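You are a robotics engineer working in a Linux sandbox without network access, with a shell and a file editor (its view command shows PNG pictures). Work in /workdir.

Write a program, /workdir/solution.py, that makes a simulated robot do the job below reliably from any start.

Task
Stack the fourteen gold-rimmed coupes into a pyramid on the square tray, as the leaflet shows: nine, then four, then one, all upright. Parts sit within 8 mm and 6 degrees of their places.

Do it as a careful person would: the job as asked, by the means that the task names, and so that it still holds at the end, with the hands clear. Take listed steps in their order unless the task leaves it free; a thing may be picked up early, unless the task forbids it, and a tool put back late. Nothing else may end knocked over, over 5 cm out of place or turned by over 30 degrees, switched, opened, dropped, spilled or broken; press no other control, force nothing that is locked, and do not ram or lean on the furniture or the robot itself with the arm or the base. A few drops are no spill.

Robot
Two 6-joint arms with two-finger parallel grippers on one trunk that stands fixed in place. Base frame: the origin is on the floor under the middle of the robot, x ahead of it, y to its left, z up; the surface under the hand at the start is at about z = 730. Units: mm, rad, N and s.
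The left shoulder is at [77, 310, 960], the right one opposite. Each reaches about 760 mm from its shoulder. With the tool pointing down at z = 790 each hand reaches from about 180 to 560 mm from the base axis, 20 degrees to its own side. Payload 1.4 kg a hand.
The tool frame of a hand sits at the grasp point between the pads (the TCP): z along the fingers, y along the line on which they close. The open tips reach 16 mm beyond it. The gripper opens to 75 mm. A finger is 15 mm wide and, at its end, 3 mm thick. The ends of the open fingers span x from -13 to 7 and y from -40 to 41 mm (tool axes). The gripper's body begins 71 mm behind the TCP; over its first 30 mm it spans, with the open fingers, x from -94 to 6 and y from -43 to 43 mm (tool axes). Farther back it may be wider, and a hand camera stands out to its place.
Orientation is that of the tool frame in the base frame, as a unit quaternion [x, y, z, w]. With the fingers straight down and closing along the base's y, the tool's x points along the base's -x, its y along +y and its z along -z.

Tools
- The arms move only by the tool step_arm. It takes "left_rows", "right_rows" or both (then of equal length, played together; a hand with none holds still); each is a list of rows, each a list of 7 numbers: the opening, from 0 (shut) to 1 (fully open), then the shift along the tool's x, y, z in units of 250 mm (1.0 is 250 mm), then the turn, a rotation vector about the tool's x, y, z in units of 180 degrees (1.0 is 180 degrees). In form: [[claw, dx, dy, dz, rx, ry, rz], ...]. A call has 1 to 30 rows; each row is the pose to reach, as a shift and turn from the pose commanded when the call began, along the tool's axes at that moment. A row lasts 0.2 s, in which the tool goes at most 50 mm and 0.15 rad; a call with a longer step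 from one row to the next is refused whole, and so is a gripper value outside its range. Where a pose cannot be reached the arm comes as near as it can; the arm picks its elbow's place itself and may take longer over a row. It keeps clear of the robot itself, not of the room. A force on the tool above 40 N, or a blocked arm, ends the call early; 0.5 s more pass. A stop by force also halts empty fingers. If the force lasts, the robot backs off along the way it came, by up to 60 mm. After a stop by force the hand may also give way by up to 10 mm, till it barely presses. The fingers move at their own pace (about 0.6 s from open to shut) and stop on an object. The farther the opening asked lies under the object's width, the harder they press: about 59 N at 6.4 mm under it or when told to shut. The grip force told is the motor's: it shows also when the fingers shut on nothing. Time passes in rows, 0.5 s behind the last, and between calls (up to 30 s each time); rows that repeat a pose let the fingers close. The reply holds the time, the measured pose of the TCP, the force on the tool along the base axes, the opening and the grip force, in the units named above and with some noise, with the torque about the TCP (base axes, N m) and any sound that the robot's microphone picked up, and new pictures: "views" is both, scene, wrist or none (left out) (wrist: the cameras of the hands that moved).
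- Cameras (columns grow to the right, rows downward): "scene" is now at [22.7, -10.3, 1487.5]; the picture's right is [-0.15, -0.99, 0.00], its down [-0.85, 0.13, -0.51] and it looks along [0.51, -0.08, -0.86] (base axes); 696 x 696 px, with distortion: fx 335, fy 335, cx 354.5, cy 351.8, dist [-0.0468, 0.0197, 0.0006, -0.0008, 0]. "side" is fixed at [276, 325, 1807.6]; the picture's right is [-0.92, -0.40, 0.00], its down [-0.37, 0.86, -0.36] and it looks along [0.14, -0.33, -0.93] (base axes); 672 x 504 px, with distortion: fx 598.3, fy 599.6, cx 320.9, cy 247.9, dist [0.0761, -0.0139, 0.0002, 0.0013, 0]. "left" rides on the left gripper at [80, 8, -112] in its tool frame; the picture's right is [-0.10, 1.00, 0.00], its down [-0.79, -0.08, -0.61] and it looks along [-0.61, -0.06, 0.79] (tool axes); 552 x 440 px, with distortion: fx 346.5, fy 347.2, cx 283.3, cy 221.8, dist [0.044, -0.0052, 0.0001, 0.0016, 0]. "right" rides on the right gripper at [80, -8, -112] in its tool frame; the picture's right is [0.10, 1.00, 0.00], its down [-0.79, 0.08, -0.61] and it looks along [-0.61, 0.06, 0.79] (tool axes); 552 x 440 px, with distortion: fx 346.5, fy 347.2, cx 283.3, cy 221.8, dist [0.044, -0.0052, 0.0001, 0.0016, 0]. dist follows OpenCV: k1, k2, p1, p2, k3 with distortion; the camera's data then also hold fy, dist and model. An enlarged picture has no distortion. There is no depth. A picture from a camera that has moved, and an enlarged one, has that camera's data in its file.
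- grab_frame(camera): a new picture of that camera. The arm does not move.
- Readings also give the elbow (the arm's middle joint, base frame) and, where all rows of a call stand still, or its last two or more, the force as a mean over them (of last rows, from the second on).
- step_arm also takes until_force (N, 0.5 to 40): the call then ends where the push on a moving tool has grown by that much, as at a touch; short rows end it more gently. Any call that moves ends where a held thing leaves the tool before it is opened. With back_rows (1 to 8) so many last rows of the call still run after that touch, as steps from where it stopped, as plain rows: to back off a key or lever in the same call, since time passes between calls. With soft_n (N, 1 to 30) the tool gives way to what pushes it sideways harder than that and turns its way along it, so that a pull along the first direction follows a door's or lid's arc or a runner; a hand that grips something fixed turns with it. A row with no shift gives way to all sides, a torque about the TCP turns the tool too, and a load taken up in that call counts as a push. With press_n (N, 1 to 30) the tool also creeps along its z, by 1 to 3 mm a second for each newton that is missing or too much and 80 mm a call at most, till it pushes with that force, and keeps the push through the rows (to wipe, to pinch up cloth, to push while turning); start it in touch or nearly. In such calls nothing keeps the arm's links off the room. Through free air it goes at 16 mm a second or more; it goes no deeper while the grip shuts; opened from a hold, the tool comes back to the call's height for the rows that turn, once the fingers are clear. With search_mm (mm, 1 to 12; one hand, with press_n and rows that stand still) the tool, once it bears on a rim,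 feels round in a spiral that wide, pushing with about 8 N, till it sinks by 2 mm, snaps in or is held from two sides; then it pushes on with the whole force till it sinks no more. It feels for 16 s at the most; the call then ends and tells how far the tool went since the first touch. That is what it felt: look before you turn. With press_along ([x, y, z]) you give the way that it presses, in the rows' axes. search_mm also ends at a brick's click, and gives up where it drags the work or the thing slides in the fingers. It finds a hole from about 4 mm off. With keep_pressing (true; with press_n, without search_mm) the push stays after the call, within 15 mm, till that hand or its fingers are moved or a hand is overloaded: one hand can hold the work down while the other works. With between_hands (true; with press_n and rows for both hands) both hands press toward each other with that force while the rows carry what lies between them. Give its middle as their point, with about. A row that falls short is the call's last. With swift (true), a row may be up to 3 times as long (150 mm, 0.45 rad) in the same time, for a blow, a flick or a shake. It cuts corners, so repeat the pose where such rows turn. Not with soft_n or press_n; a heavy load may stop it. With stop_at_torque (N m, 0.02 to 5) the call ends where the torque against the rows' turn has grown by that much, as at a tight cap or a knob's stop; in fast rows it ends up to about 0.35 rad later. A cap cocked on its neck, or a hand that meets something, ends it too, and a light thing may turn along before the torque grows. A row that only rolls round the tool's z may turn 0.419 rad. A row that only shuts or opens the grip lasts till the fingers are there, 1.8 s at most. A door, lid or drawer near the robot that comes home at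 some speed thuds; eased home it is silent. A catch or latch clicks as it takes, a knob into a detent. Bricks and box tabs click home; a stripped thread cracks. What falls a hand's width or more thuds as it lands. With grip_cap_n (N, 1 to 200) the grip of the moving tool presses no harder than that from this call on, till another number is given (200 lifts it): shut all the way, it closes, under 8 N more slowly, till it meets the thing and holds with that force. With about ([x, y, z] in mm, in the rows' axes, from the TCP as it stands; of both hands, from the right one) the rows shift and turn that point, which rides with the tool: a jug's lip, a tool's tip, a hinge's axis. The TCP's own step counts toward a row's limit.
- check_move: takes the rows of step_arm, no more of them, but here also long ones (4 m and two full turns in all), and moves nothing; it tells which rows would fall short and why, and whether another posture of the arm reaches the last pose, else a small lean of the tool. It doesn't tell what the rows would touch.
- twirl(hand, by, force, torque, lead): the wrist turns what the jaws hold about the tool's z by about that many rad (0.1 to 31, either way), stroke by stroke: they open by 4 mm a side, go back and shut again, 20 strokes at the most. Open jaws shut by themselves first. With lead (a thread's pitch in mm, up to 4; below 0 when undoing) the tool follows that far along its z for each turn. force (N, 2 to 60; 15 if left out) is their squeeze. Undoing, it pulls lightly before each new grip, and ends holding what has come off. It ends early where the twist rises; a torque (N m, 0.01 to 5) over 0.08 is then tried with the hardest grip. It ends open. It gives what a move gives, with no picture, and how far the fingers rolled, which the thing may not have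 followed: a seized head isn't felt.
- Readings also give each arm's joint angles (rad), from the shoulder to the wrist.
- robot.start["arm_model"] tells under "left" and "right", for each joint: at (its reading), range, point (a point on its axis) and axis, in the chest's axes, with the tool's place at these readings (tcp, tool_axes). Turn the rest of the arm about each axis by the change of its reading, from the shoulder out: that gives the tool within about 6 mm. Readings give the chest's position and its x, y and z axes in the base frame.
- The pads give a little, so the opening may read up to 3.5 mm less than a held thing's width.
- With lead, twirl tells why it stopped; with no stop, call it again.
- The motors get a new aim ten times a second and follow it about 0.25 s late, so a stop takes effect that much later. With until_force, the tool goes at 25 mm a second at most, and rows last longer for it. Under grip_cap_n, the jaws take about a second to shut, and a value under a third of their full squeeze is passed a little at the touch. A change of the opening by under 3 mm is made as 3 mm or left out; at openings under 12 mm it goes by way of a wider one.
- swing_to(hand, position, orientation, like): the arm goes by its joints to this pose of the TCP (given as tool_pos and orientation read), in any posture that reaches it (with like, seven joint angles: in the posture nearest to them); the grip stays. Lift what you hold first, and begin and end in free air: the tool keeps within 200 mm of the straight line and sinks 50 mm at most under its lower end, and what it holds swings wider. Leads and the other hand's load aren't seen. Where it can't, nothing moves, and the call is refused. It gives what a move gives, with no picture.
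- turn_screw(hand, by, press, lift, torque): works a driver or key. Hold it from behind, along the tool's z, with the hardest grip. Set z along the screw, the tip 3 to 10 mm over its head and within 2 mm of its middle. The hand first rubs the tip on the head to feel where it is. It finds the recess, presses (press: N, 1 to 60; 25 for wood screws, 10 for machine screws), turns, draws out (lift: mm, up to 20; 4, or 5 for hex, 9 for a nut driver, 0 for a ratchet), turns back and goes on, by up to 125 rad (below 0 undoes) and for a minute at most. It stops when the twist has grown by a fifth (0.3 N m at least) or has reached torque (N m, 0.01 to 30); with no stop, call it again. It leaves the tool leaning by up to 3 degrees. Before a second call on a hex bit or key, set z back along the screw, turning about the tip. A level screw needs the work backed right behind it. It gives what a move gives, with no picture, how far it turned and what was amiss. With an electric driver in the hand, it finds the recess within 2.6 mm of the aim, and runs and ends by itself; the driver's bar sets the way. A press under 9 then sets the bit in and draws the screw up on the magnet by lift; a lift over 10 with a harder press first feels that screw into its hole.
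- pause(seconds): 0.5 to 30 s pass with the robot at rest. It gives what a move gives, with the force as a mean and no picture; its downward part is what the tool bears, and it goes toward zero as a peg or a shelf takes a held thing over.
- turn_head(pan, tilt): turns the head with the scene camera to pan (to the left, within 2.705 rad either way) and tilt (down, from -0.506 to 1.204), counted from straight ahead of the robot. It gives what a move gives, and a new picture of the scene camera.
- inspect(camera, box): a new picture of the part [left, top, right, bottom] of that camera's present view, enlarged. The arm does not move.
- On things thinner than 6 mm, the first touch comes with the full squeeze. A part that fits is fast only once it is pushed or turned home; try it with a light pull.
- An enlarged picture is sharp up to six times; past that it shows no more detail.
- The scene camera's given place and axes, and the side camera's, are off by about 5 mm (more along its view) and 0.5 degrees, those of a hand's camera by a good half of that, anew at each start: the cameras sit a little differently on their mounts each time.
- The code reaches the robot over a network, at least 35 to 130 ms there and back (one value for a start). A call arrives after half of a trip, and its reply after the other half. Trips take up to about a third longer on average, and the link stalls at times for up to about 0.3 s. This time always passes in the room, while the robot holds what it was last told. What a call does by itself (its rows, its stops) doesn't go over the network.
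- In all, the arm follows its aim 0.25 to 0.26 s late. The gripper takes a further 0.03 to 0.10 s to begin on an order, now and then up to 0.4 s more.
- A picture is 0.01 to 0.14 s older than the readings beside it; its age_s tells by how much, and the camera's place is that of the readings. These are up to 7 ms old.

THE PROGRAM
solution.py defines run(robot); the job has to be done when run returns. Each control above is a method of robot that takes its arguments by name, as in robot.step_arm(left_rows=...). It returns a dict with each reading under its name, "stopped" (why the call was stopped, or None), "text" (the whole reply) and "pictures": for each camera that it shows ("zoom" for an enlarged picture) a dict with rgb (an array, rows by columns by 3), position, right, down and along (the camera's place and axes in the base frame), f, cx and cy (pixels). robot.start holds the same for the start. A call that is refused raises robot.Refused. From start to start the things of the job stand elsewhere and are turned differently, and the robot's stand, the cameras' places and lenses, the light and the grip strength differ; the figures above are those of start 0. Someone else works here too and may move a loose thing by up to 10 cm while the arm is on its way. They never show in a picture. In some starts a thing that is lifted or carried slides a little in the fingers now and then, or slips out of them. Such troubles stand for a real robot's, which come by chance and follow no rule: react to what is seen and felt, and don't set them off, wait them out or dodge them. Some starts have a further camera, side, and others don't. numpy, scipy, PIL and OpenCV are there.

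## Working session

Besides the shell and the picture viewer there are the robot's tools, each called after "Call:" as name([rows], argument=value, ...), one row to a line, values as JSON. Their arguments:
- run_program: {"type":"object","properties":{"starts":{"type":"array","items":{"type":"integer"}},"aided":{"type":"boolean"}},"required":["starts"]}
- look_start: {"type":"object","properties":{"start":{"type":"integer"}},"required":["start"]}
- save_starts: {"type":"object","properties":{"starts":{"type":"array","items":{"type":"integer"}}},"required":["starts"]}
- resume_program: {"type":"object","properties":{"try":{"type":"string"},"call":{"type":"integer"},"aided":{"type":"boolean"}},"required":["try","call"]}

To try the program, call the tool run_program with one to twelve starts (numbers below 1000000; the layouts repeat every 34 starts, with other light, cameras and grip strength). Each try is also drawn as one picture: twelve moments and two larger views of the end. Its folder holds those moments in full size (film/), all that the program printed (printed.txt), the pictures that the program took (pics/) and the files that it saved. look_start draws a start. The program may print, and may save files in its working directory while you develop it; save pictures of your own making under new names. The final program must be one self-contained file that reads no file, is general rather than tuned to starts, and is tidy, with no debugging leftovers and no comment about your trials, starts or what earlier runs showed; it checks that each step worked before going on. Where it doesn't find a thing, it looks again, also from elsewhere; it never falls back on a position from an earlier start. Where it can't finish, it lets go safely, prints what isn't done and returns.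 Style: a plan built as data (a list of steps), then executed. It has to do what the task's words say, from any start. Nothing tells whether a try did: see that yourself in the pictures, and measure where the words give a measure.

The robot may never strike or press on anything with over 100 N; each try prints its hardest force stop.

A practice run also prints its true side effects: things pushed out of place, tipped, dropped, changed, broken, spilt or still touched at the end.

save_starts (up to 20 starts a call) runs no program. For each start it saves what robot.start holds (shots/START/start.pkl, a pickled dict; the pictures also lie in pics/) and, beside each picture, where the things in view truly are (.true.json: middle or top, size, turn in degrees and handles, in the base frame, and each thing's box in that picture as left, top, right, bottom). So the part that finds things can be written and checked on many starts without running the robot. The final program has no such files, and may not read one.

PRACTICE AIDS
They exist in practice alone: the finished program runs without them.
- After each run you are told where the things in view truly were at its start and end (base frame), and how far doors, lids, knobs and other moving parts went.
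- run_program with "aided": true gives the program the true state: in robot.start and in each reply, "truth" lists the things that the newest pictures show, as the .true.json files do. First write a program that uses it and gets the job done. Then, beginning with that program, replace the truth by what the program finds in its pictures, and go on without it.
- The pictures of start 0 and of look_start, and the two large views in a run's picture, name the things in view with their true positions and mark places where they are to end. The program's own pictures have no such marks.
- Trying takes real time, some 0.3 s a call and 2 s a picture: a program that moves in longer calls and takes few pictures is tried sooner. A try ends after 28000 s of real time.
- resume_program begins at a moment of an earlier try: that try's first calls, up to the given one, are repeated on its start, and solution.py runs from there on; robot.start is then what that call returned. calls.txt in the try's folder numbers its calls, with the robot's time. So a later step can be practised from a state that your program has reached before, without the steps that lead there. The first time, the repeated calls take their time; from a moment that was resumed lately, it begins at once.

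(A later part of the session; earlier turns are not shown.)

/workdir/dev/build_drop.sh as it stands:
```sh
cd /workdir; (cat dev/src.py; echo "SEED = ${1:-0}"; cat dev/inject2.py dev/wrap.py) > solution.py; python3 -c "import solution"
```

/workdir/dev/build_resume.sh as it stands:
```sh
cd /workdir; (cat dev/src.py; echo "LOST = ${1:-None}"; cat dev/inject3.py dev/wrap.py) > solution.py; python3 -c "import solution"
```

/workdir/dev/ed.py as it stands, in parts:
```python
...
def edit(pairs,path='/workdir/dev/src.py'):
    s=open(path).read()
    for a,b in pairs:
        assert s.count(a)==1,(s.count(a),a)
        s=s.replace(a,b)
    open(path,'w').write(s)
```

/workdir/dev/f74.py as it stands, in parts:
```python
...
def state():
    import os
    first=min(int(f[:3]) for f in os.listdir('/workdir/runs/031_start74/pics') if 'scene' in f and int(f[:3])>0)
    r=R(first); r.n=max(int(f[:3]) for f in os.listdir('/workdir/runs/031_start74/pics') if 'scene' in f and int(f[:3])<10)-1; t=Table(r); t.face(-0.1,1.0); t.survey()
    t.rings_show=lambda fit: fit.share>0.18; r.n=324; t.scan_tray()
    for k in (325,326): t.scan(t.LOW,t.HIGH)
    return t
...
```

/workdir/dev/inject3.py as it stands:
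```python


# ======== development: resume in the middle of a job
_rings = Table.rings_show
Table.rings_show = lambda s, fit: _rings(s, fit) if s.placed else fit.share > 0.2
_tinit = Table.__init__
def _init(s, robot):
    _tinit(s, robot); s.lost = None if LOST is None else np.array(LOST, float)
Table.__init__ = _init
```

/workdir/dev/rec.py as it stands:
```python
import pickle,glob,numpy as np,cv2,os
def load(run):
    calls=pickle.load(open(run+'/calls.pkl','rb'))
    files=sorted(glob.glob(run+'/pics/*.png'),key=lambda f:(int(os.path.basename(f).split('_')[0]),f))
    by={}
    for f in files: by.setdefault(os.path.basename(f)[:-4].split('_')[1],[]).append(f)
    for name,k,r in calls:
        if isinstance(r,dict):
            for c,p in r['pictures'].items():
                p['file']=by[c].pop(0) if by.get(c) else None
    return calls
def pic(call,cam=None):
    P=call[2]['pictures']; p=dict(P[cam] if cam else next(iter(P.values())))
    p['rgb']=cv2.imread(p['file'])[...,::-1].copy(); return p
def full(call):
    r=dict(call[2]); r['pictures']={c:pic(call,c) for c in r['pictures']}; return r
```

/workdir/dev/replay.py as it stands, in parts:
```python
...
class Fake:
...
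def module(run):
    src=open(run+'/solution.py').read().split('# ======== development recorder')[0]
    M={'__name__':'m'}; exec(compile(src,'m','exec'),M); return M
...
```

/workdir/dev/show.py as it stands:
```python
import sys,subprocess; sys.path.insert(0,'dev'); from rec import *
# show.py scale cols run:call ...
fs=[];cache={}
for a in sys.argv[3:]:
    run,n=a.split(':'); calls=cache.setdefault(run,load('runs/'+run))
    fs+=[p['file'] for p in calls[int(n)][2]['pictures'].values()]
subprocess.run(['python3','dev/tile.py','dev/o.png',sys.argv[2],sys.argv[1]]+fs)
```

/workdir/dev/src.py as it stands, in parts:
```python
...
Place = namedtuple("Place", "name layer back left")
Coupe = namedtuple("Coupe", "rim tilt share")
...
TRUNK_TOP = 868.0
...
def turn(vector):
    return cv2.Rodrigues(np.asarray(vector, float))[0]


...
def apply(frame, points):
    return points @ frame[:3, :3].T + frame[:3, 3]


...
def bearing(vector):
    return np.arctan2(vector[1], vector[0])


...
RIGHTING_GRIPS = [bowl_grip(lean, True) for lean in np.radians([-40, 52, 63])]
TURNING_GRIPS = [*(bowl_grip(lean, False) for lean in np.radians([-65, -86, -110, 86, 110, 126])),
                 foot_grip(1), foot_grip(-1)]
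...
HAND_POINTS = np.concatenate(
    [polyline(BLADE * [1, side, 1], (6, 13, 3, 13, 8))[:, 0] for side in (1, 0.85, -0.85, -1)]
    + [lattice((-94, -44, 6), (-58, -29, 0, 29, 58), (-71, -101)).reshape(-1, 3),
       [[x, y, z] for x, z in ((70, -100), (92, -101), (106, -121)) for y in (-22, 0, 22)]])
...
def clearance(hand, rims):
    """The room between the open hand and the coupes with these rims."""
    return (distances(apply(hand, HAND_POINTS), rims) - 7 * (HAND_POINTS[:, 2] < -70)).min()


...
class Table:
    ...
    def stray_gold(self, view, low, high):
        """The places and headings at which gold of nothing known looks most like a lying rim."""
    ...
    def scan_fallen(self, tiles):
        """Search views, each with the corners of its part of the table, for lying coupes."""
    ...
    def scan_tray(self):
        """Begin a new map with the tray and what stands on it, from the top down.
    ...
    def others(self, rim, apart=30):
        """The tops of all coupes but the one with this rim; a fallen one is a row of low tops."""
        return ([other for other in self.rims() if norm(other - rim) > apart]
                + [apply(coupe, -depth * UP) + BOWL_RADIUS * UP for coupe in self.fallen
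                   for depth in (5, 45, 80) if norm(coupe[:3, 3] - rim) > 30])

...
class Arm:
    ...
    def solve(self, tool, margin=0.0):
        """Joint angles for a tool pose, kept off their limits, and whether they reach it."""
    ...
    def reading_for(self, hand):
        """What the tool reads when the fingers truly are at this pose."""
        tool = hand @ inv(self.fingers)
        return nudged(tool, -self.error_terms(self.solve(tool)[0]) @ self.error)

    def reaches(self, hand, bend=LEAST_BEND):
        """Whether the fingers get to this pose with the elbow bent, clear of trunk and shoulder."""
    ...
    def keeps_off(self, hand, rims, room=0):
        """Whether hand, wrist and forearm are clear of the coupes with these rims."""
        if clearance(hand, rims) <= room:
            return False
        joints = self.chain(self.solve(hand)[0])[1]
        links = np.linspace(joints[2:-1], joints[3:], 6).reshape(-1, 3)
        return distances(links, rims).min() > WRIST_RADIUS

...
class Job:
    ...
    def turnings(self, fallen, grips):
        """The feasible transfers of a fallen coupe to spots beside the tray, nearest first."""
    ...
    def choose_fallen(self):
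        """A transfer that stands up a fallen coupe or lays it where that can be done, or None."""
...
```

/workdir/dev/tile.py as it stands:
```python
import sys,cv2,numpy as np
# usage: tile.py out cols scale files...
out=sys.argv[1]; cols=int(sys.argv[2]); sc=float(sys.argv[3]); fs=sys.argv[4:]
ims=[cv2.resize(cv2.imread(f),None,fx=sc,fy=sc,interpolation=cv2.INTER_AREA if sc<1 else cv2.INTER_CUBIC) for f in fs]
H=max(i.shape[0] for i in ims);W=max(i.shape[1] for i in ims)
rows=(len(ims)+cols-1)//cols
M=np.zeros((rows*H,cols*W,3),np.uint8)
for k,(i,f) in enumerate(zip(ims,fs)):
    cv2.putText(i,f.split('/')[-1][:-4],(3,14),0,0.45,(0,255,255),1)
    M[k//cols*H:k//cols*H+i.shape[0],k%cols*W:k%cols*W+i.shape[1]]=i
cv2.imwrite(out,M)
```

```bash
cd /workdir; cp dev/final_v7.py solution.py; grep "stem?\|survey\|TROUBLE\|CHOSE\|RELAY\| tray \|RIGHTING\|TURNING" runs/037_start2/log.txt | cut -c1-170 | awk 'NR<14 || /TROUBLE|CHOSE|RELAY|RIGHT|TURN/' | head -60; python3 dev/show.py 0.7 2 037_start2:4 037_start2:12
```

```text
[3 320s] tray 0.61 [-1.57 -0.58  0.96  0.   -0.01 -0.  ]
[12 320s] stem? [287.    92.   761.96] -0.63 0.49
[12 320s] survey loose 7 fallen 0 placed [(1.2, -0.4, 0.2, 0.92), (-2.5, -0.1, 0.3, 0.88), (2.9, -0.6, 0.2, 0.93), (0.1, 0.3, 0.2, 1.0), (-1.5, 4.6, 0.8, 0.89), (-0.7, -1
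[27 333s] stem? [323.5  -26.5  761.96] -3.44 0.47
[27 333s] survey loose 7 fallen 0 placed [(1.1, -0.5, 0.4, 0.93), (-2.5, -0.2, 0.8, 0.92), (2.7, -0.6, 0.6, 0.94), (0.2, 0.1, 0.5, 1.0), (-1.4, 4.3, 0.8, 0.83), (-0.7, -1
[40 341s] stem? [278.     4.   761.96] 17.2 0.5
[40 341s] survey loose 7 fallen 0 placed [(1.4, -0.2, 0.2, 0.92), (-2.4, 0.2, 0.3, 0.88), (3.1, -0.5, 0.3, 0.93), (0.2, 0.6, 0.1, 1.0), (-1.6, 4.8, 0.1, 0.89), (-0.7, -1.
[51 350s] survey loose 7 fallen 1 placed [(1.2, -0.4, 0.3, 0.93), (-2.5, -0.1, 0.2, 0.89), (2.9, -0.6, 0.1, 0.94), (0.2, 0.3, 0.3, 1.0), (-1.5, 4.6, 0.8, 0.88), (-0.7, -1
[70 380s] survey loose 7 fallen 1 placed [(1.3, -0.4, 0.3, 0.92), (-2.5, -0.1, 0.2, 0.9), (2.9, -0.6, 0.2, 0.94), (0.2, 0.3, 0.1, 1.0), (-1.5, 4.6, 0.7, 0.89), (-0.7, -1.
[88 406s] survey loose 7 fallen 1 placed [(1.3, -0.4, 0.2, 0.92), (-2.5, -0.1, 0.2, 0.92), (2.9, -0.6, 0.2, 0.94), (0.2, 0.3, 0.1, 1.0), (-1.5, 4.6, 0.8, 0.89), (-0.7, -1
[98 406s] stem? [276.5   53.   761.96] -19.54 0.49
[98 406s] survey loose 7 fallen 0 placed [(1.3, -0.4, 0.2, 0.92), (-2.5, -0.0, 0.2, 0.9), (2.9, -0.6, 0.2, 0.94), (0.2, 0.3, 0.1, 1.0), (-1.5, 4.6, 0.8, 0.89), (-0.7, -1.
[112 443s] survey loose 7 fallen 1 placed [(1.1, -0.5, 0.4, 0.92), (-2.5, -0.3, 0.6, 0.89), (2.7, -0.6, 0.4, 0.93), (0.2, 0.1, 0.5, 1.0), (-1.4, 4.3, 0.8, 0.82), (-0.7, -
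[112 443s] TROUBLE set a coupe: front row, middle no coupe can be brought there
[139 487s] TROUBLE set a coupe: front row, middle no coupe can be brought there
[168 531s] TROUBLE set a coupe: front row, middle no coupe can be brought there
[219 591s] TROUBLE set a coupe: front row, middle no coupe can be brought there
[220 591s] CHOSE front row, middle right [ 379.15 -297.81  817.46] [25.    0.38 24.65] 42.06 11.38 [[379.0, -298.0, 845.0], [323.0, -169.0, 845.0], [304.0, -125.0, 845.0]
[235 633s] TROUBLE deliver the right arm stopped: it fell short 59.7
[307 712s] TROUBLE set a coupe: front row, middle the right arm stopped: it fell short
[308 712s] CHOSE front row, middle right [ 373.26 -298.61  817.46] [25.    0.24 21.66] 43.74 13.44 [[373.0, -299.0, 845.0], [322.0, -169.0, 845.0], [304.0, -125.0, 845.0]
[363 768s] TROUBLE set a coupe: front row, middle the coupe has been moved
[364 768s] CHOSE front row, middle right [ 376.44 -310.85  817.46] [25.   -1.98 27.65] 36.7 9.93 [[376.0, -311.0, 845.0], [321.0, -168.0, 845.0], [304.0, -125.0, 845.0], 
[421 821s] TROUBLE set a coupe: front row, middle the coupe has been moved
[422 821s] CHOSE front row, middle right [ 380.52 -318.54  817.46] [25.   -3.33 27.65] 28.41 9.9 [[381.0, -319.0, 845.0], [321.0, -170.0, 845.0], [304.0, -125.0, 845.0], 
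[479 874s] TROUBLE set a coupe: front row, middle the coupe has been moved
[480 874s] CHOSE front row, middle right [ 385.9  -320.1   817.46] [25.   -3.55 18.65] 26.97 15.53 [[386.0, -320.0, 845.0], [323.0, -170.0, 845.0], [304.0, -125.0, 845.0]
[538 927s] TROUBLE set a coupe: front row, middle the coupe has been moved
[539 927s] CHOSE front row, middle right [ 394.28 -324.72  817.46] [25.   -4.25 27.65] 21.08 9.91 [[394.0, -325.0, 845.0], [322.0, -166.0, 845.0], [304.0, -125.0, 845.0],
[594 980s] TROUBLE set a coupe: front row, middle the coupe has been moved
[595 980s] CHOSE front row, middle right [ 408.69 -330.33  817.46] [ 25.   -10.99  24.65] 13.85 11.38 [[409.0, -330.0, 845.0], [325.0, -167.0, 845.0], [304.0, -125.0, 845
[612 1024s] TROUBLE deliver the right arm stopped: it fell short 58.6
[685 1100s] TROUBLE set a coupe: front row, middle the right arm stopped: it fell short
[688 1100s] CHOSE front row, middle right [ 392.04 -327.06  817.46] [20.   -4.68 18.64] 19.14 13.87 [[392.0, -327.0, 845.0], [322.0, -166.0, 845.0], [304.0, -125.0, 845.0
[705 1146s] TROUBLE deliver the right arm stopped: it fell short 59.1
[770 1213s] TROUBLE set a coupe: front row, middle the right arm stopped: it fell short
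```

View /workdir/dev/o.png

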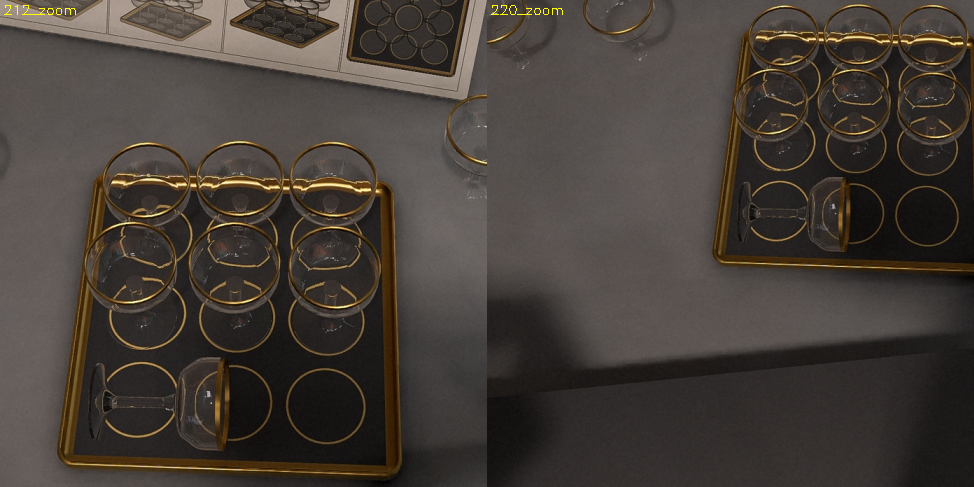

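```bash
cd /workdir; grep "fallen?" runs/037_start2/log.txt | grep "\[ *3[0-9][0-9]\.[0-9]* " | cut -c1-130 | head -12; cat > dev/pf2.py <<'E'
import sys; sys.path.insert(0,'/workdir/dev')
from replay import *
import src as S
from src import *
np.set_printoptions(precision=1,suppress=True,linewidth=200)
run,last=sys.argv[1].split(':'); run='runs/'+run
M=module(run); R=Fake(load(run)[:int(last)+1]); jobs=[]
oi=M['Job'].__init__
def init(s,r): oi(s,r); jobs.append(s)
M['Job'].__init__=init
try: M['run'](R)
except Done as e: print(e)
j=jobs[0]; t=j.table
pickle.dump(dict(run=run,level=t.level,tray=t.tray,loose=[c.rim for c in t.loose],placed={tuple(p):c.rim for p,c in t.placed.items()},fallen=list(t.fallen),arms={n:(a.error.copy(),a.fingers) for n,a in j.arms.items()}),open('dev/state.pkl','wb'))
E
python3 dev/pf2.py 037_start2:88; cat > dev/pf3.py <<'E'
from ff import *
import rec
x=pickle.load(open('/workdir/dev/state.pkl','rb'))
class Rb:
    def __init__(s,run): s.start=rec.full(rec.load('/workdir/'+run)[0])
    def check_move(s,**k): return {'text':''}
j=Job(Rb(x['run'])); t=j.table; t.level,t.tray,t.fallen=x['level'],x['tray'],x['fallen']
t.loose=[Coupe(r,np.zeros(3),1) for r in x['loose']]; t.placed={Place(*p):Coupe(r,np.zeros(3),1) for p,r in x['placed'].items()}
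for n,a in x['arms'].items(): j.arms[n].error,j.arms[n].fingers=a
c=t.fallen[0]; rims=t.others(c[:3,3]); print(c[:3,3],np.degrees(bearing(c[:,2])))
for k,g in enumerate(RIGHTING_GRIPS+TURNING_GRIPS):
    h=c@g.roll@g.hand; trs=list(itertools.islice(j.turnings(c,[g]),40))
    print(k,h[:3,3],h[:3,2],'room',round(clearance(h,rims),1),[(bool(a.reaches(h)),bool(a.keeps_off(h,rims,4))) for a in j.arms.values()],len(trs))
    if k>8:
        for a in j.arms.values():
            r=a.reading_for(h); p=apply(r,HAND_POINTS); print('    ',a.solve(r,0.06),p[p[:,2]<TRUNK_TOP,0].min())
S.note=lambda *a,**k: print(*a)
j.choose_fallen()
E
python3 dev/pf3.py
```

```text
[51 350s] fallen? [306.26  -3.18 766.9 ] -97.63 [(0.8, 0.42), (0.88, 0.64)]
[70 380s] fallen? [306.95  -3.24 766.92] -97.6 [(0.8, 0.4), (0.97, 0.69)]
[88 406s] fallen? [307.99  -3.31 766.95] -97.47 [(0.77, 0.43), (1.0, 0.61)]
[112 443s] fallen? [303.84  -2.62 766.98] -98.26 [(0.76, 0.51), (0.98, 0.57)]
[139 487s] fallen? [305.6   -2.9  767.01] -97.61 [(0.75, 0.5), (1.0, 0.62)]
[168 531s] fallen? [303.62  -2.66 766.98] -98.22 [(0.82, 0.54), (0.93, 0.57)]
(89, 'inspect')
[308.   -3.3 767. ] -97.47252807205155
0 [308.7   2.  764.7] [ 0.1  0.7 -0.7] room -9.5 [(False, False), (True, False)] 0
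1 [309.7  10.  771.5] [ 0.1  0.6 -0.8] room -18.3 [(False, False), (False, False)] 0
2 [309.9  11.  770.9] [ 0.1  0.4 -0.9] room -18.0 [(True, False), (False, False)] 0
3 [308.7   1.9 767.2] [ 0.   0.4 -0.9] room -10.4 [(False, False), (True, False)] 0
4 [308.8   2.6 769.2] [ 0.  0. -1.] room -13.0 [(False, False), (True, False)] 0
5 [309.    4.2 771. ] [-0.1 -0.4 -0.9] room -13.5 [(False, False), (True, False)] 0
6 [310.1  12.5 769.2] [ 0.  0. -1.] room -3.3 [(True, False), (False, False)] 0
7 [310.2  13.3 766.9] [-0.1 -0.4 -0.9] room -9.3 [(True, False), (False, False)] 0
8 [310.2  13.3 765.3] [-0.1 -0.6 -0.8] room -18.6 [(True, False), (False, False)] 0
9 [324.8  82.3 787. ] [-0.3 -0.  -0.9] room 17.1 [(False, True), (False, True)] 0
     (array([0.6, 0.5, 2. , 0.9, 1.4, 2. ]), False) 264.7123099548944
     (array([ 1. ,  1. ,  1.1,  1.2,  1.3, -2. ]), False) 248.6501230960257
10 [313.9  83.8 787. ] [ 0.3 -0.1 -0.9] room 16.7 [(False, True), (False, True)] 0
     (array([0.7, 0.4, 2.2, 0.2, 1.7, 0.6]), True) 170.06254305016384
     (array([1. , 0.8, 1.4, 0.8, 1.9, 1.2]), True) 157.11959447212016
```

```bash
cd /workdir; python3 - <<'E'
import sys; sys.path.insert(0,'dev'); from ed import edit
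edit([
('def foot_grip(side):','def foot_grip(lean, side):'),
('@ turn([0, -0.35, 0])','@ turn([0, -lean, 0])'),
('                 foot_grip(1), foot_grip(-1)]','                 *(foot_grip(lean, side) for lean in (0.35, 0.15) for side in (1, -1))]'),
('''    def scan_fallen(self, tiles):
        """Search views, each with the corners of its part of the table, for lying coupes."""
        trials = [trial for tile in tiles for trial in self.stray_gold(*tile)]
''','''    def scan_fallen(self, trials):
        """Look for lying coupes at the likeliest places and headings, and where one was lost."""
'''),
('''        self.scan_tray()
        for side in (1, -1):
''','''        lain = [(1, coupe[:3, 3], bearing(coupe[:, 2])) for coupe in self.fallen]
        self.scan_tray()
        for side in (1, -1):
'''),
('self.scan_fallen(tiles)','self.scan_fallen(lain + [trial for tile in tiles for trial in self.stray_gold(*tile)])'),
])
E
python3 dev/pf3.py | tail -8; sh dev/build_resume.sh "(317, 93, 846)"
```

```text
     (array([1. , 0.8, 1.4, 0.8, 1.9, 1.2]), True) 157.11959447212016
11 [321.7  82.8 787.7] [-0.2 -0.  -1. ] room 25.4 [(False, True), (True, True)] 0
     (array([0.6, 0.3, 2.3, 0.6, 1.5, 2. ]), False) 233.7035359762309
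     (array([ 1. ,  0.9,  1.3,  1. ,  1.4, -1.9]), True) 216.7371305701326
12 [317.   83.4 787.7] [ 0.1 -0.1 -1. ] room 6.4 [(True, True), (True, True)] 18
     (array([0.7, 0.5, 2. , 0.5, 1.6, 0.6]), True) 291.6290425871698
     (array([1. , 0.9, 1.3, 0.9, 1.7, 1.2]), True) 274.6289702186151
TURNING left [1.  0.1 0. ] [308.   -3.3 767. ] -97.47252807205155 [319.6 173.7 762. ] -120.00000000000001
```

Call:
resume_program(try="032_start2", call=170)

```text
start 2: the program ran to its end; ended at 846 s after 314 calls; force stops 0; side effects: none; picture: runs/038_start2/film.png
truly, at the start (base frame, mm): square drip tray middle [380.0, -24.0, 737.0], turned -98.0 degrees; gold-rimmed coupe middle [260.0, 159.0, 774.0], turned -94.0 degrees; gold-rimmed coupe middle [404.0, 190.0, 774.0], turned -88.0 degrees; gold-rimmed coupe middle [501.0, 181.0, 774.0], turned -86.0 degrees; gold-rimmed coupe middle [300.0, 316.0, 774.0], turned -97.0 degrees; gold-rimmed coupe middle [395.0, 278.0, 774.0], turned -95.0 degrees; gold-rimmed coupe middle [502.0, 295.0, 774.0], turned -54.0 degrees; gold-rimmed coupe middle [463.0, 398.0, 774.0], turned -87.0 degrees; gold-rimmed coupe middle [280.0, -215.0, 774.0], turned -80.0 degrees; gold-rimmed coupe middle [387.0, -208.0, 774.0], turned -89.0 degrees; gold-rimmed coupe middle [474.0, -219.0, 774.0], turned -90.0 degrees; gold-rimmed coupe middle [294.0, -335.0, 774.0], turned -88.0 degrees; gold-rimmed coupe middle [376.0, -304.0, 774.0], turned -95.0 degrees; gold-rimmed coupe middle [491.0, -318.0, 774.0], turned -120.0 degrees; gold-rimmed coupe middle [431.0, -424.0, 774.0], turned -99.0 degrees; leaflet middle [712.0, -59.0, 863.0], turned -107.0 degrees
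truly, at the end (base frame, mm): square drip tray middle [380.0, -24.0, 737.0], turned -98.0 degrees; gold-rimmed coupe middle [451.0, 33.0, 779.0], turned -95.0 degrees; gold-rimmed coupe middle [387.0, 46.0, 779.0], turned -148.0 degrees; gold-rimmed coupe middle [321.0, 52.0, 779.0], turned -120.0 degrees; gold-rimmed coupe middle [380.0, -24.0, 779.0], turned -174.0 degrees; gold-rimmed coupe middle [313.0, -16.0, 779.0], turned 176.0 degrees; gold-rimmed coupe middle [417.0, 5.0, 867.0], turned -93.0 degrees; gold-rimmed coupe middle [349.0, 14.0, 867.0], turned -136.0 degrees; gold-rimmed coupe middle [446.0, -33.0, 779.0], turned -103.0 degrees; gold-rimmed coupe middle [370.0, -91.0, 779.0], turned -53.0 degrees; gold-rimmed coupe middle [409.0, -62.0, 867.0], turned -46.0 degrees; gold-rimmed coupe middle [439.0, -99.0, 779.0], turned -82.0 degrees; gold-rimmed coupe middle [303.0, -82.0, 779.0], turned -56.0 degrees; gold-rimmed coupe middle [342.0, -52.0, 867.0], turned -80.0 degrees; gold-rimmed coupe middle [379.0, -23.0, 955.0], turned -40.0 degrees; riser tube middle [470.0, -640.0, 825.0], turned -90.0 degrees
The pyramid stands.
real 703 cpu 75
```

```bash
cd /workdir; cp dev/src.py dev/src_v8b.py; sh dev/build_drop.sh 7
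```

```text
(no output)
```

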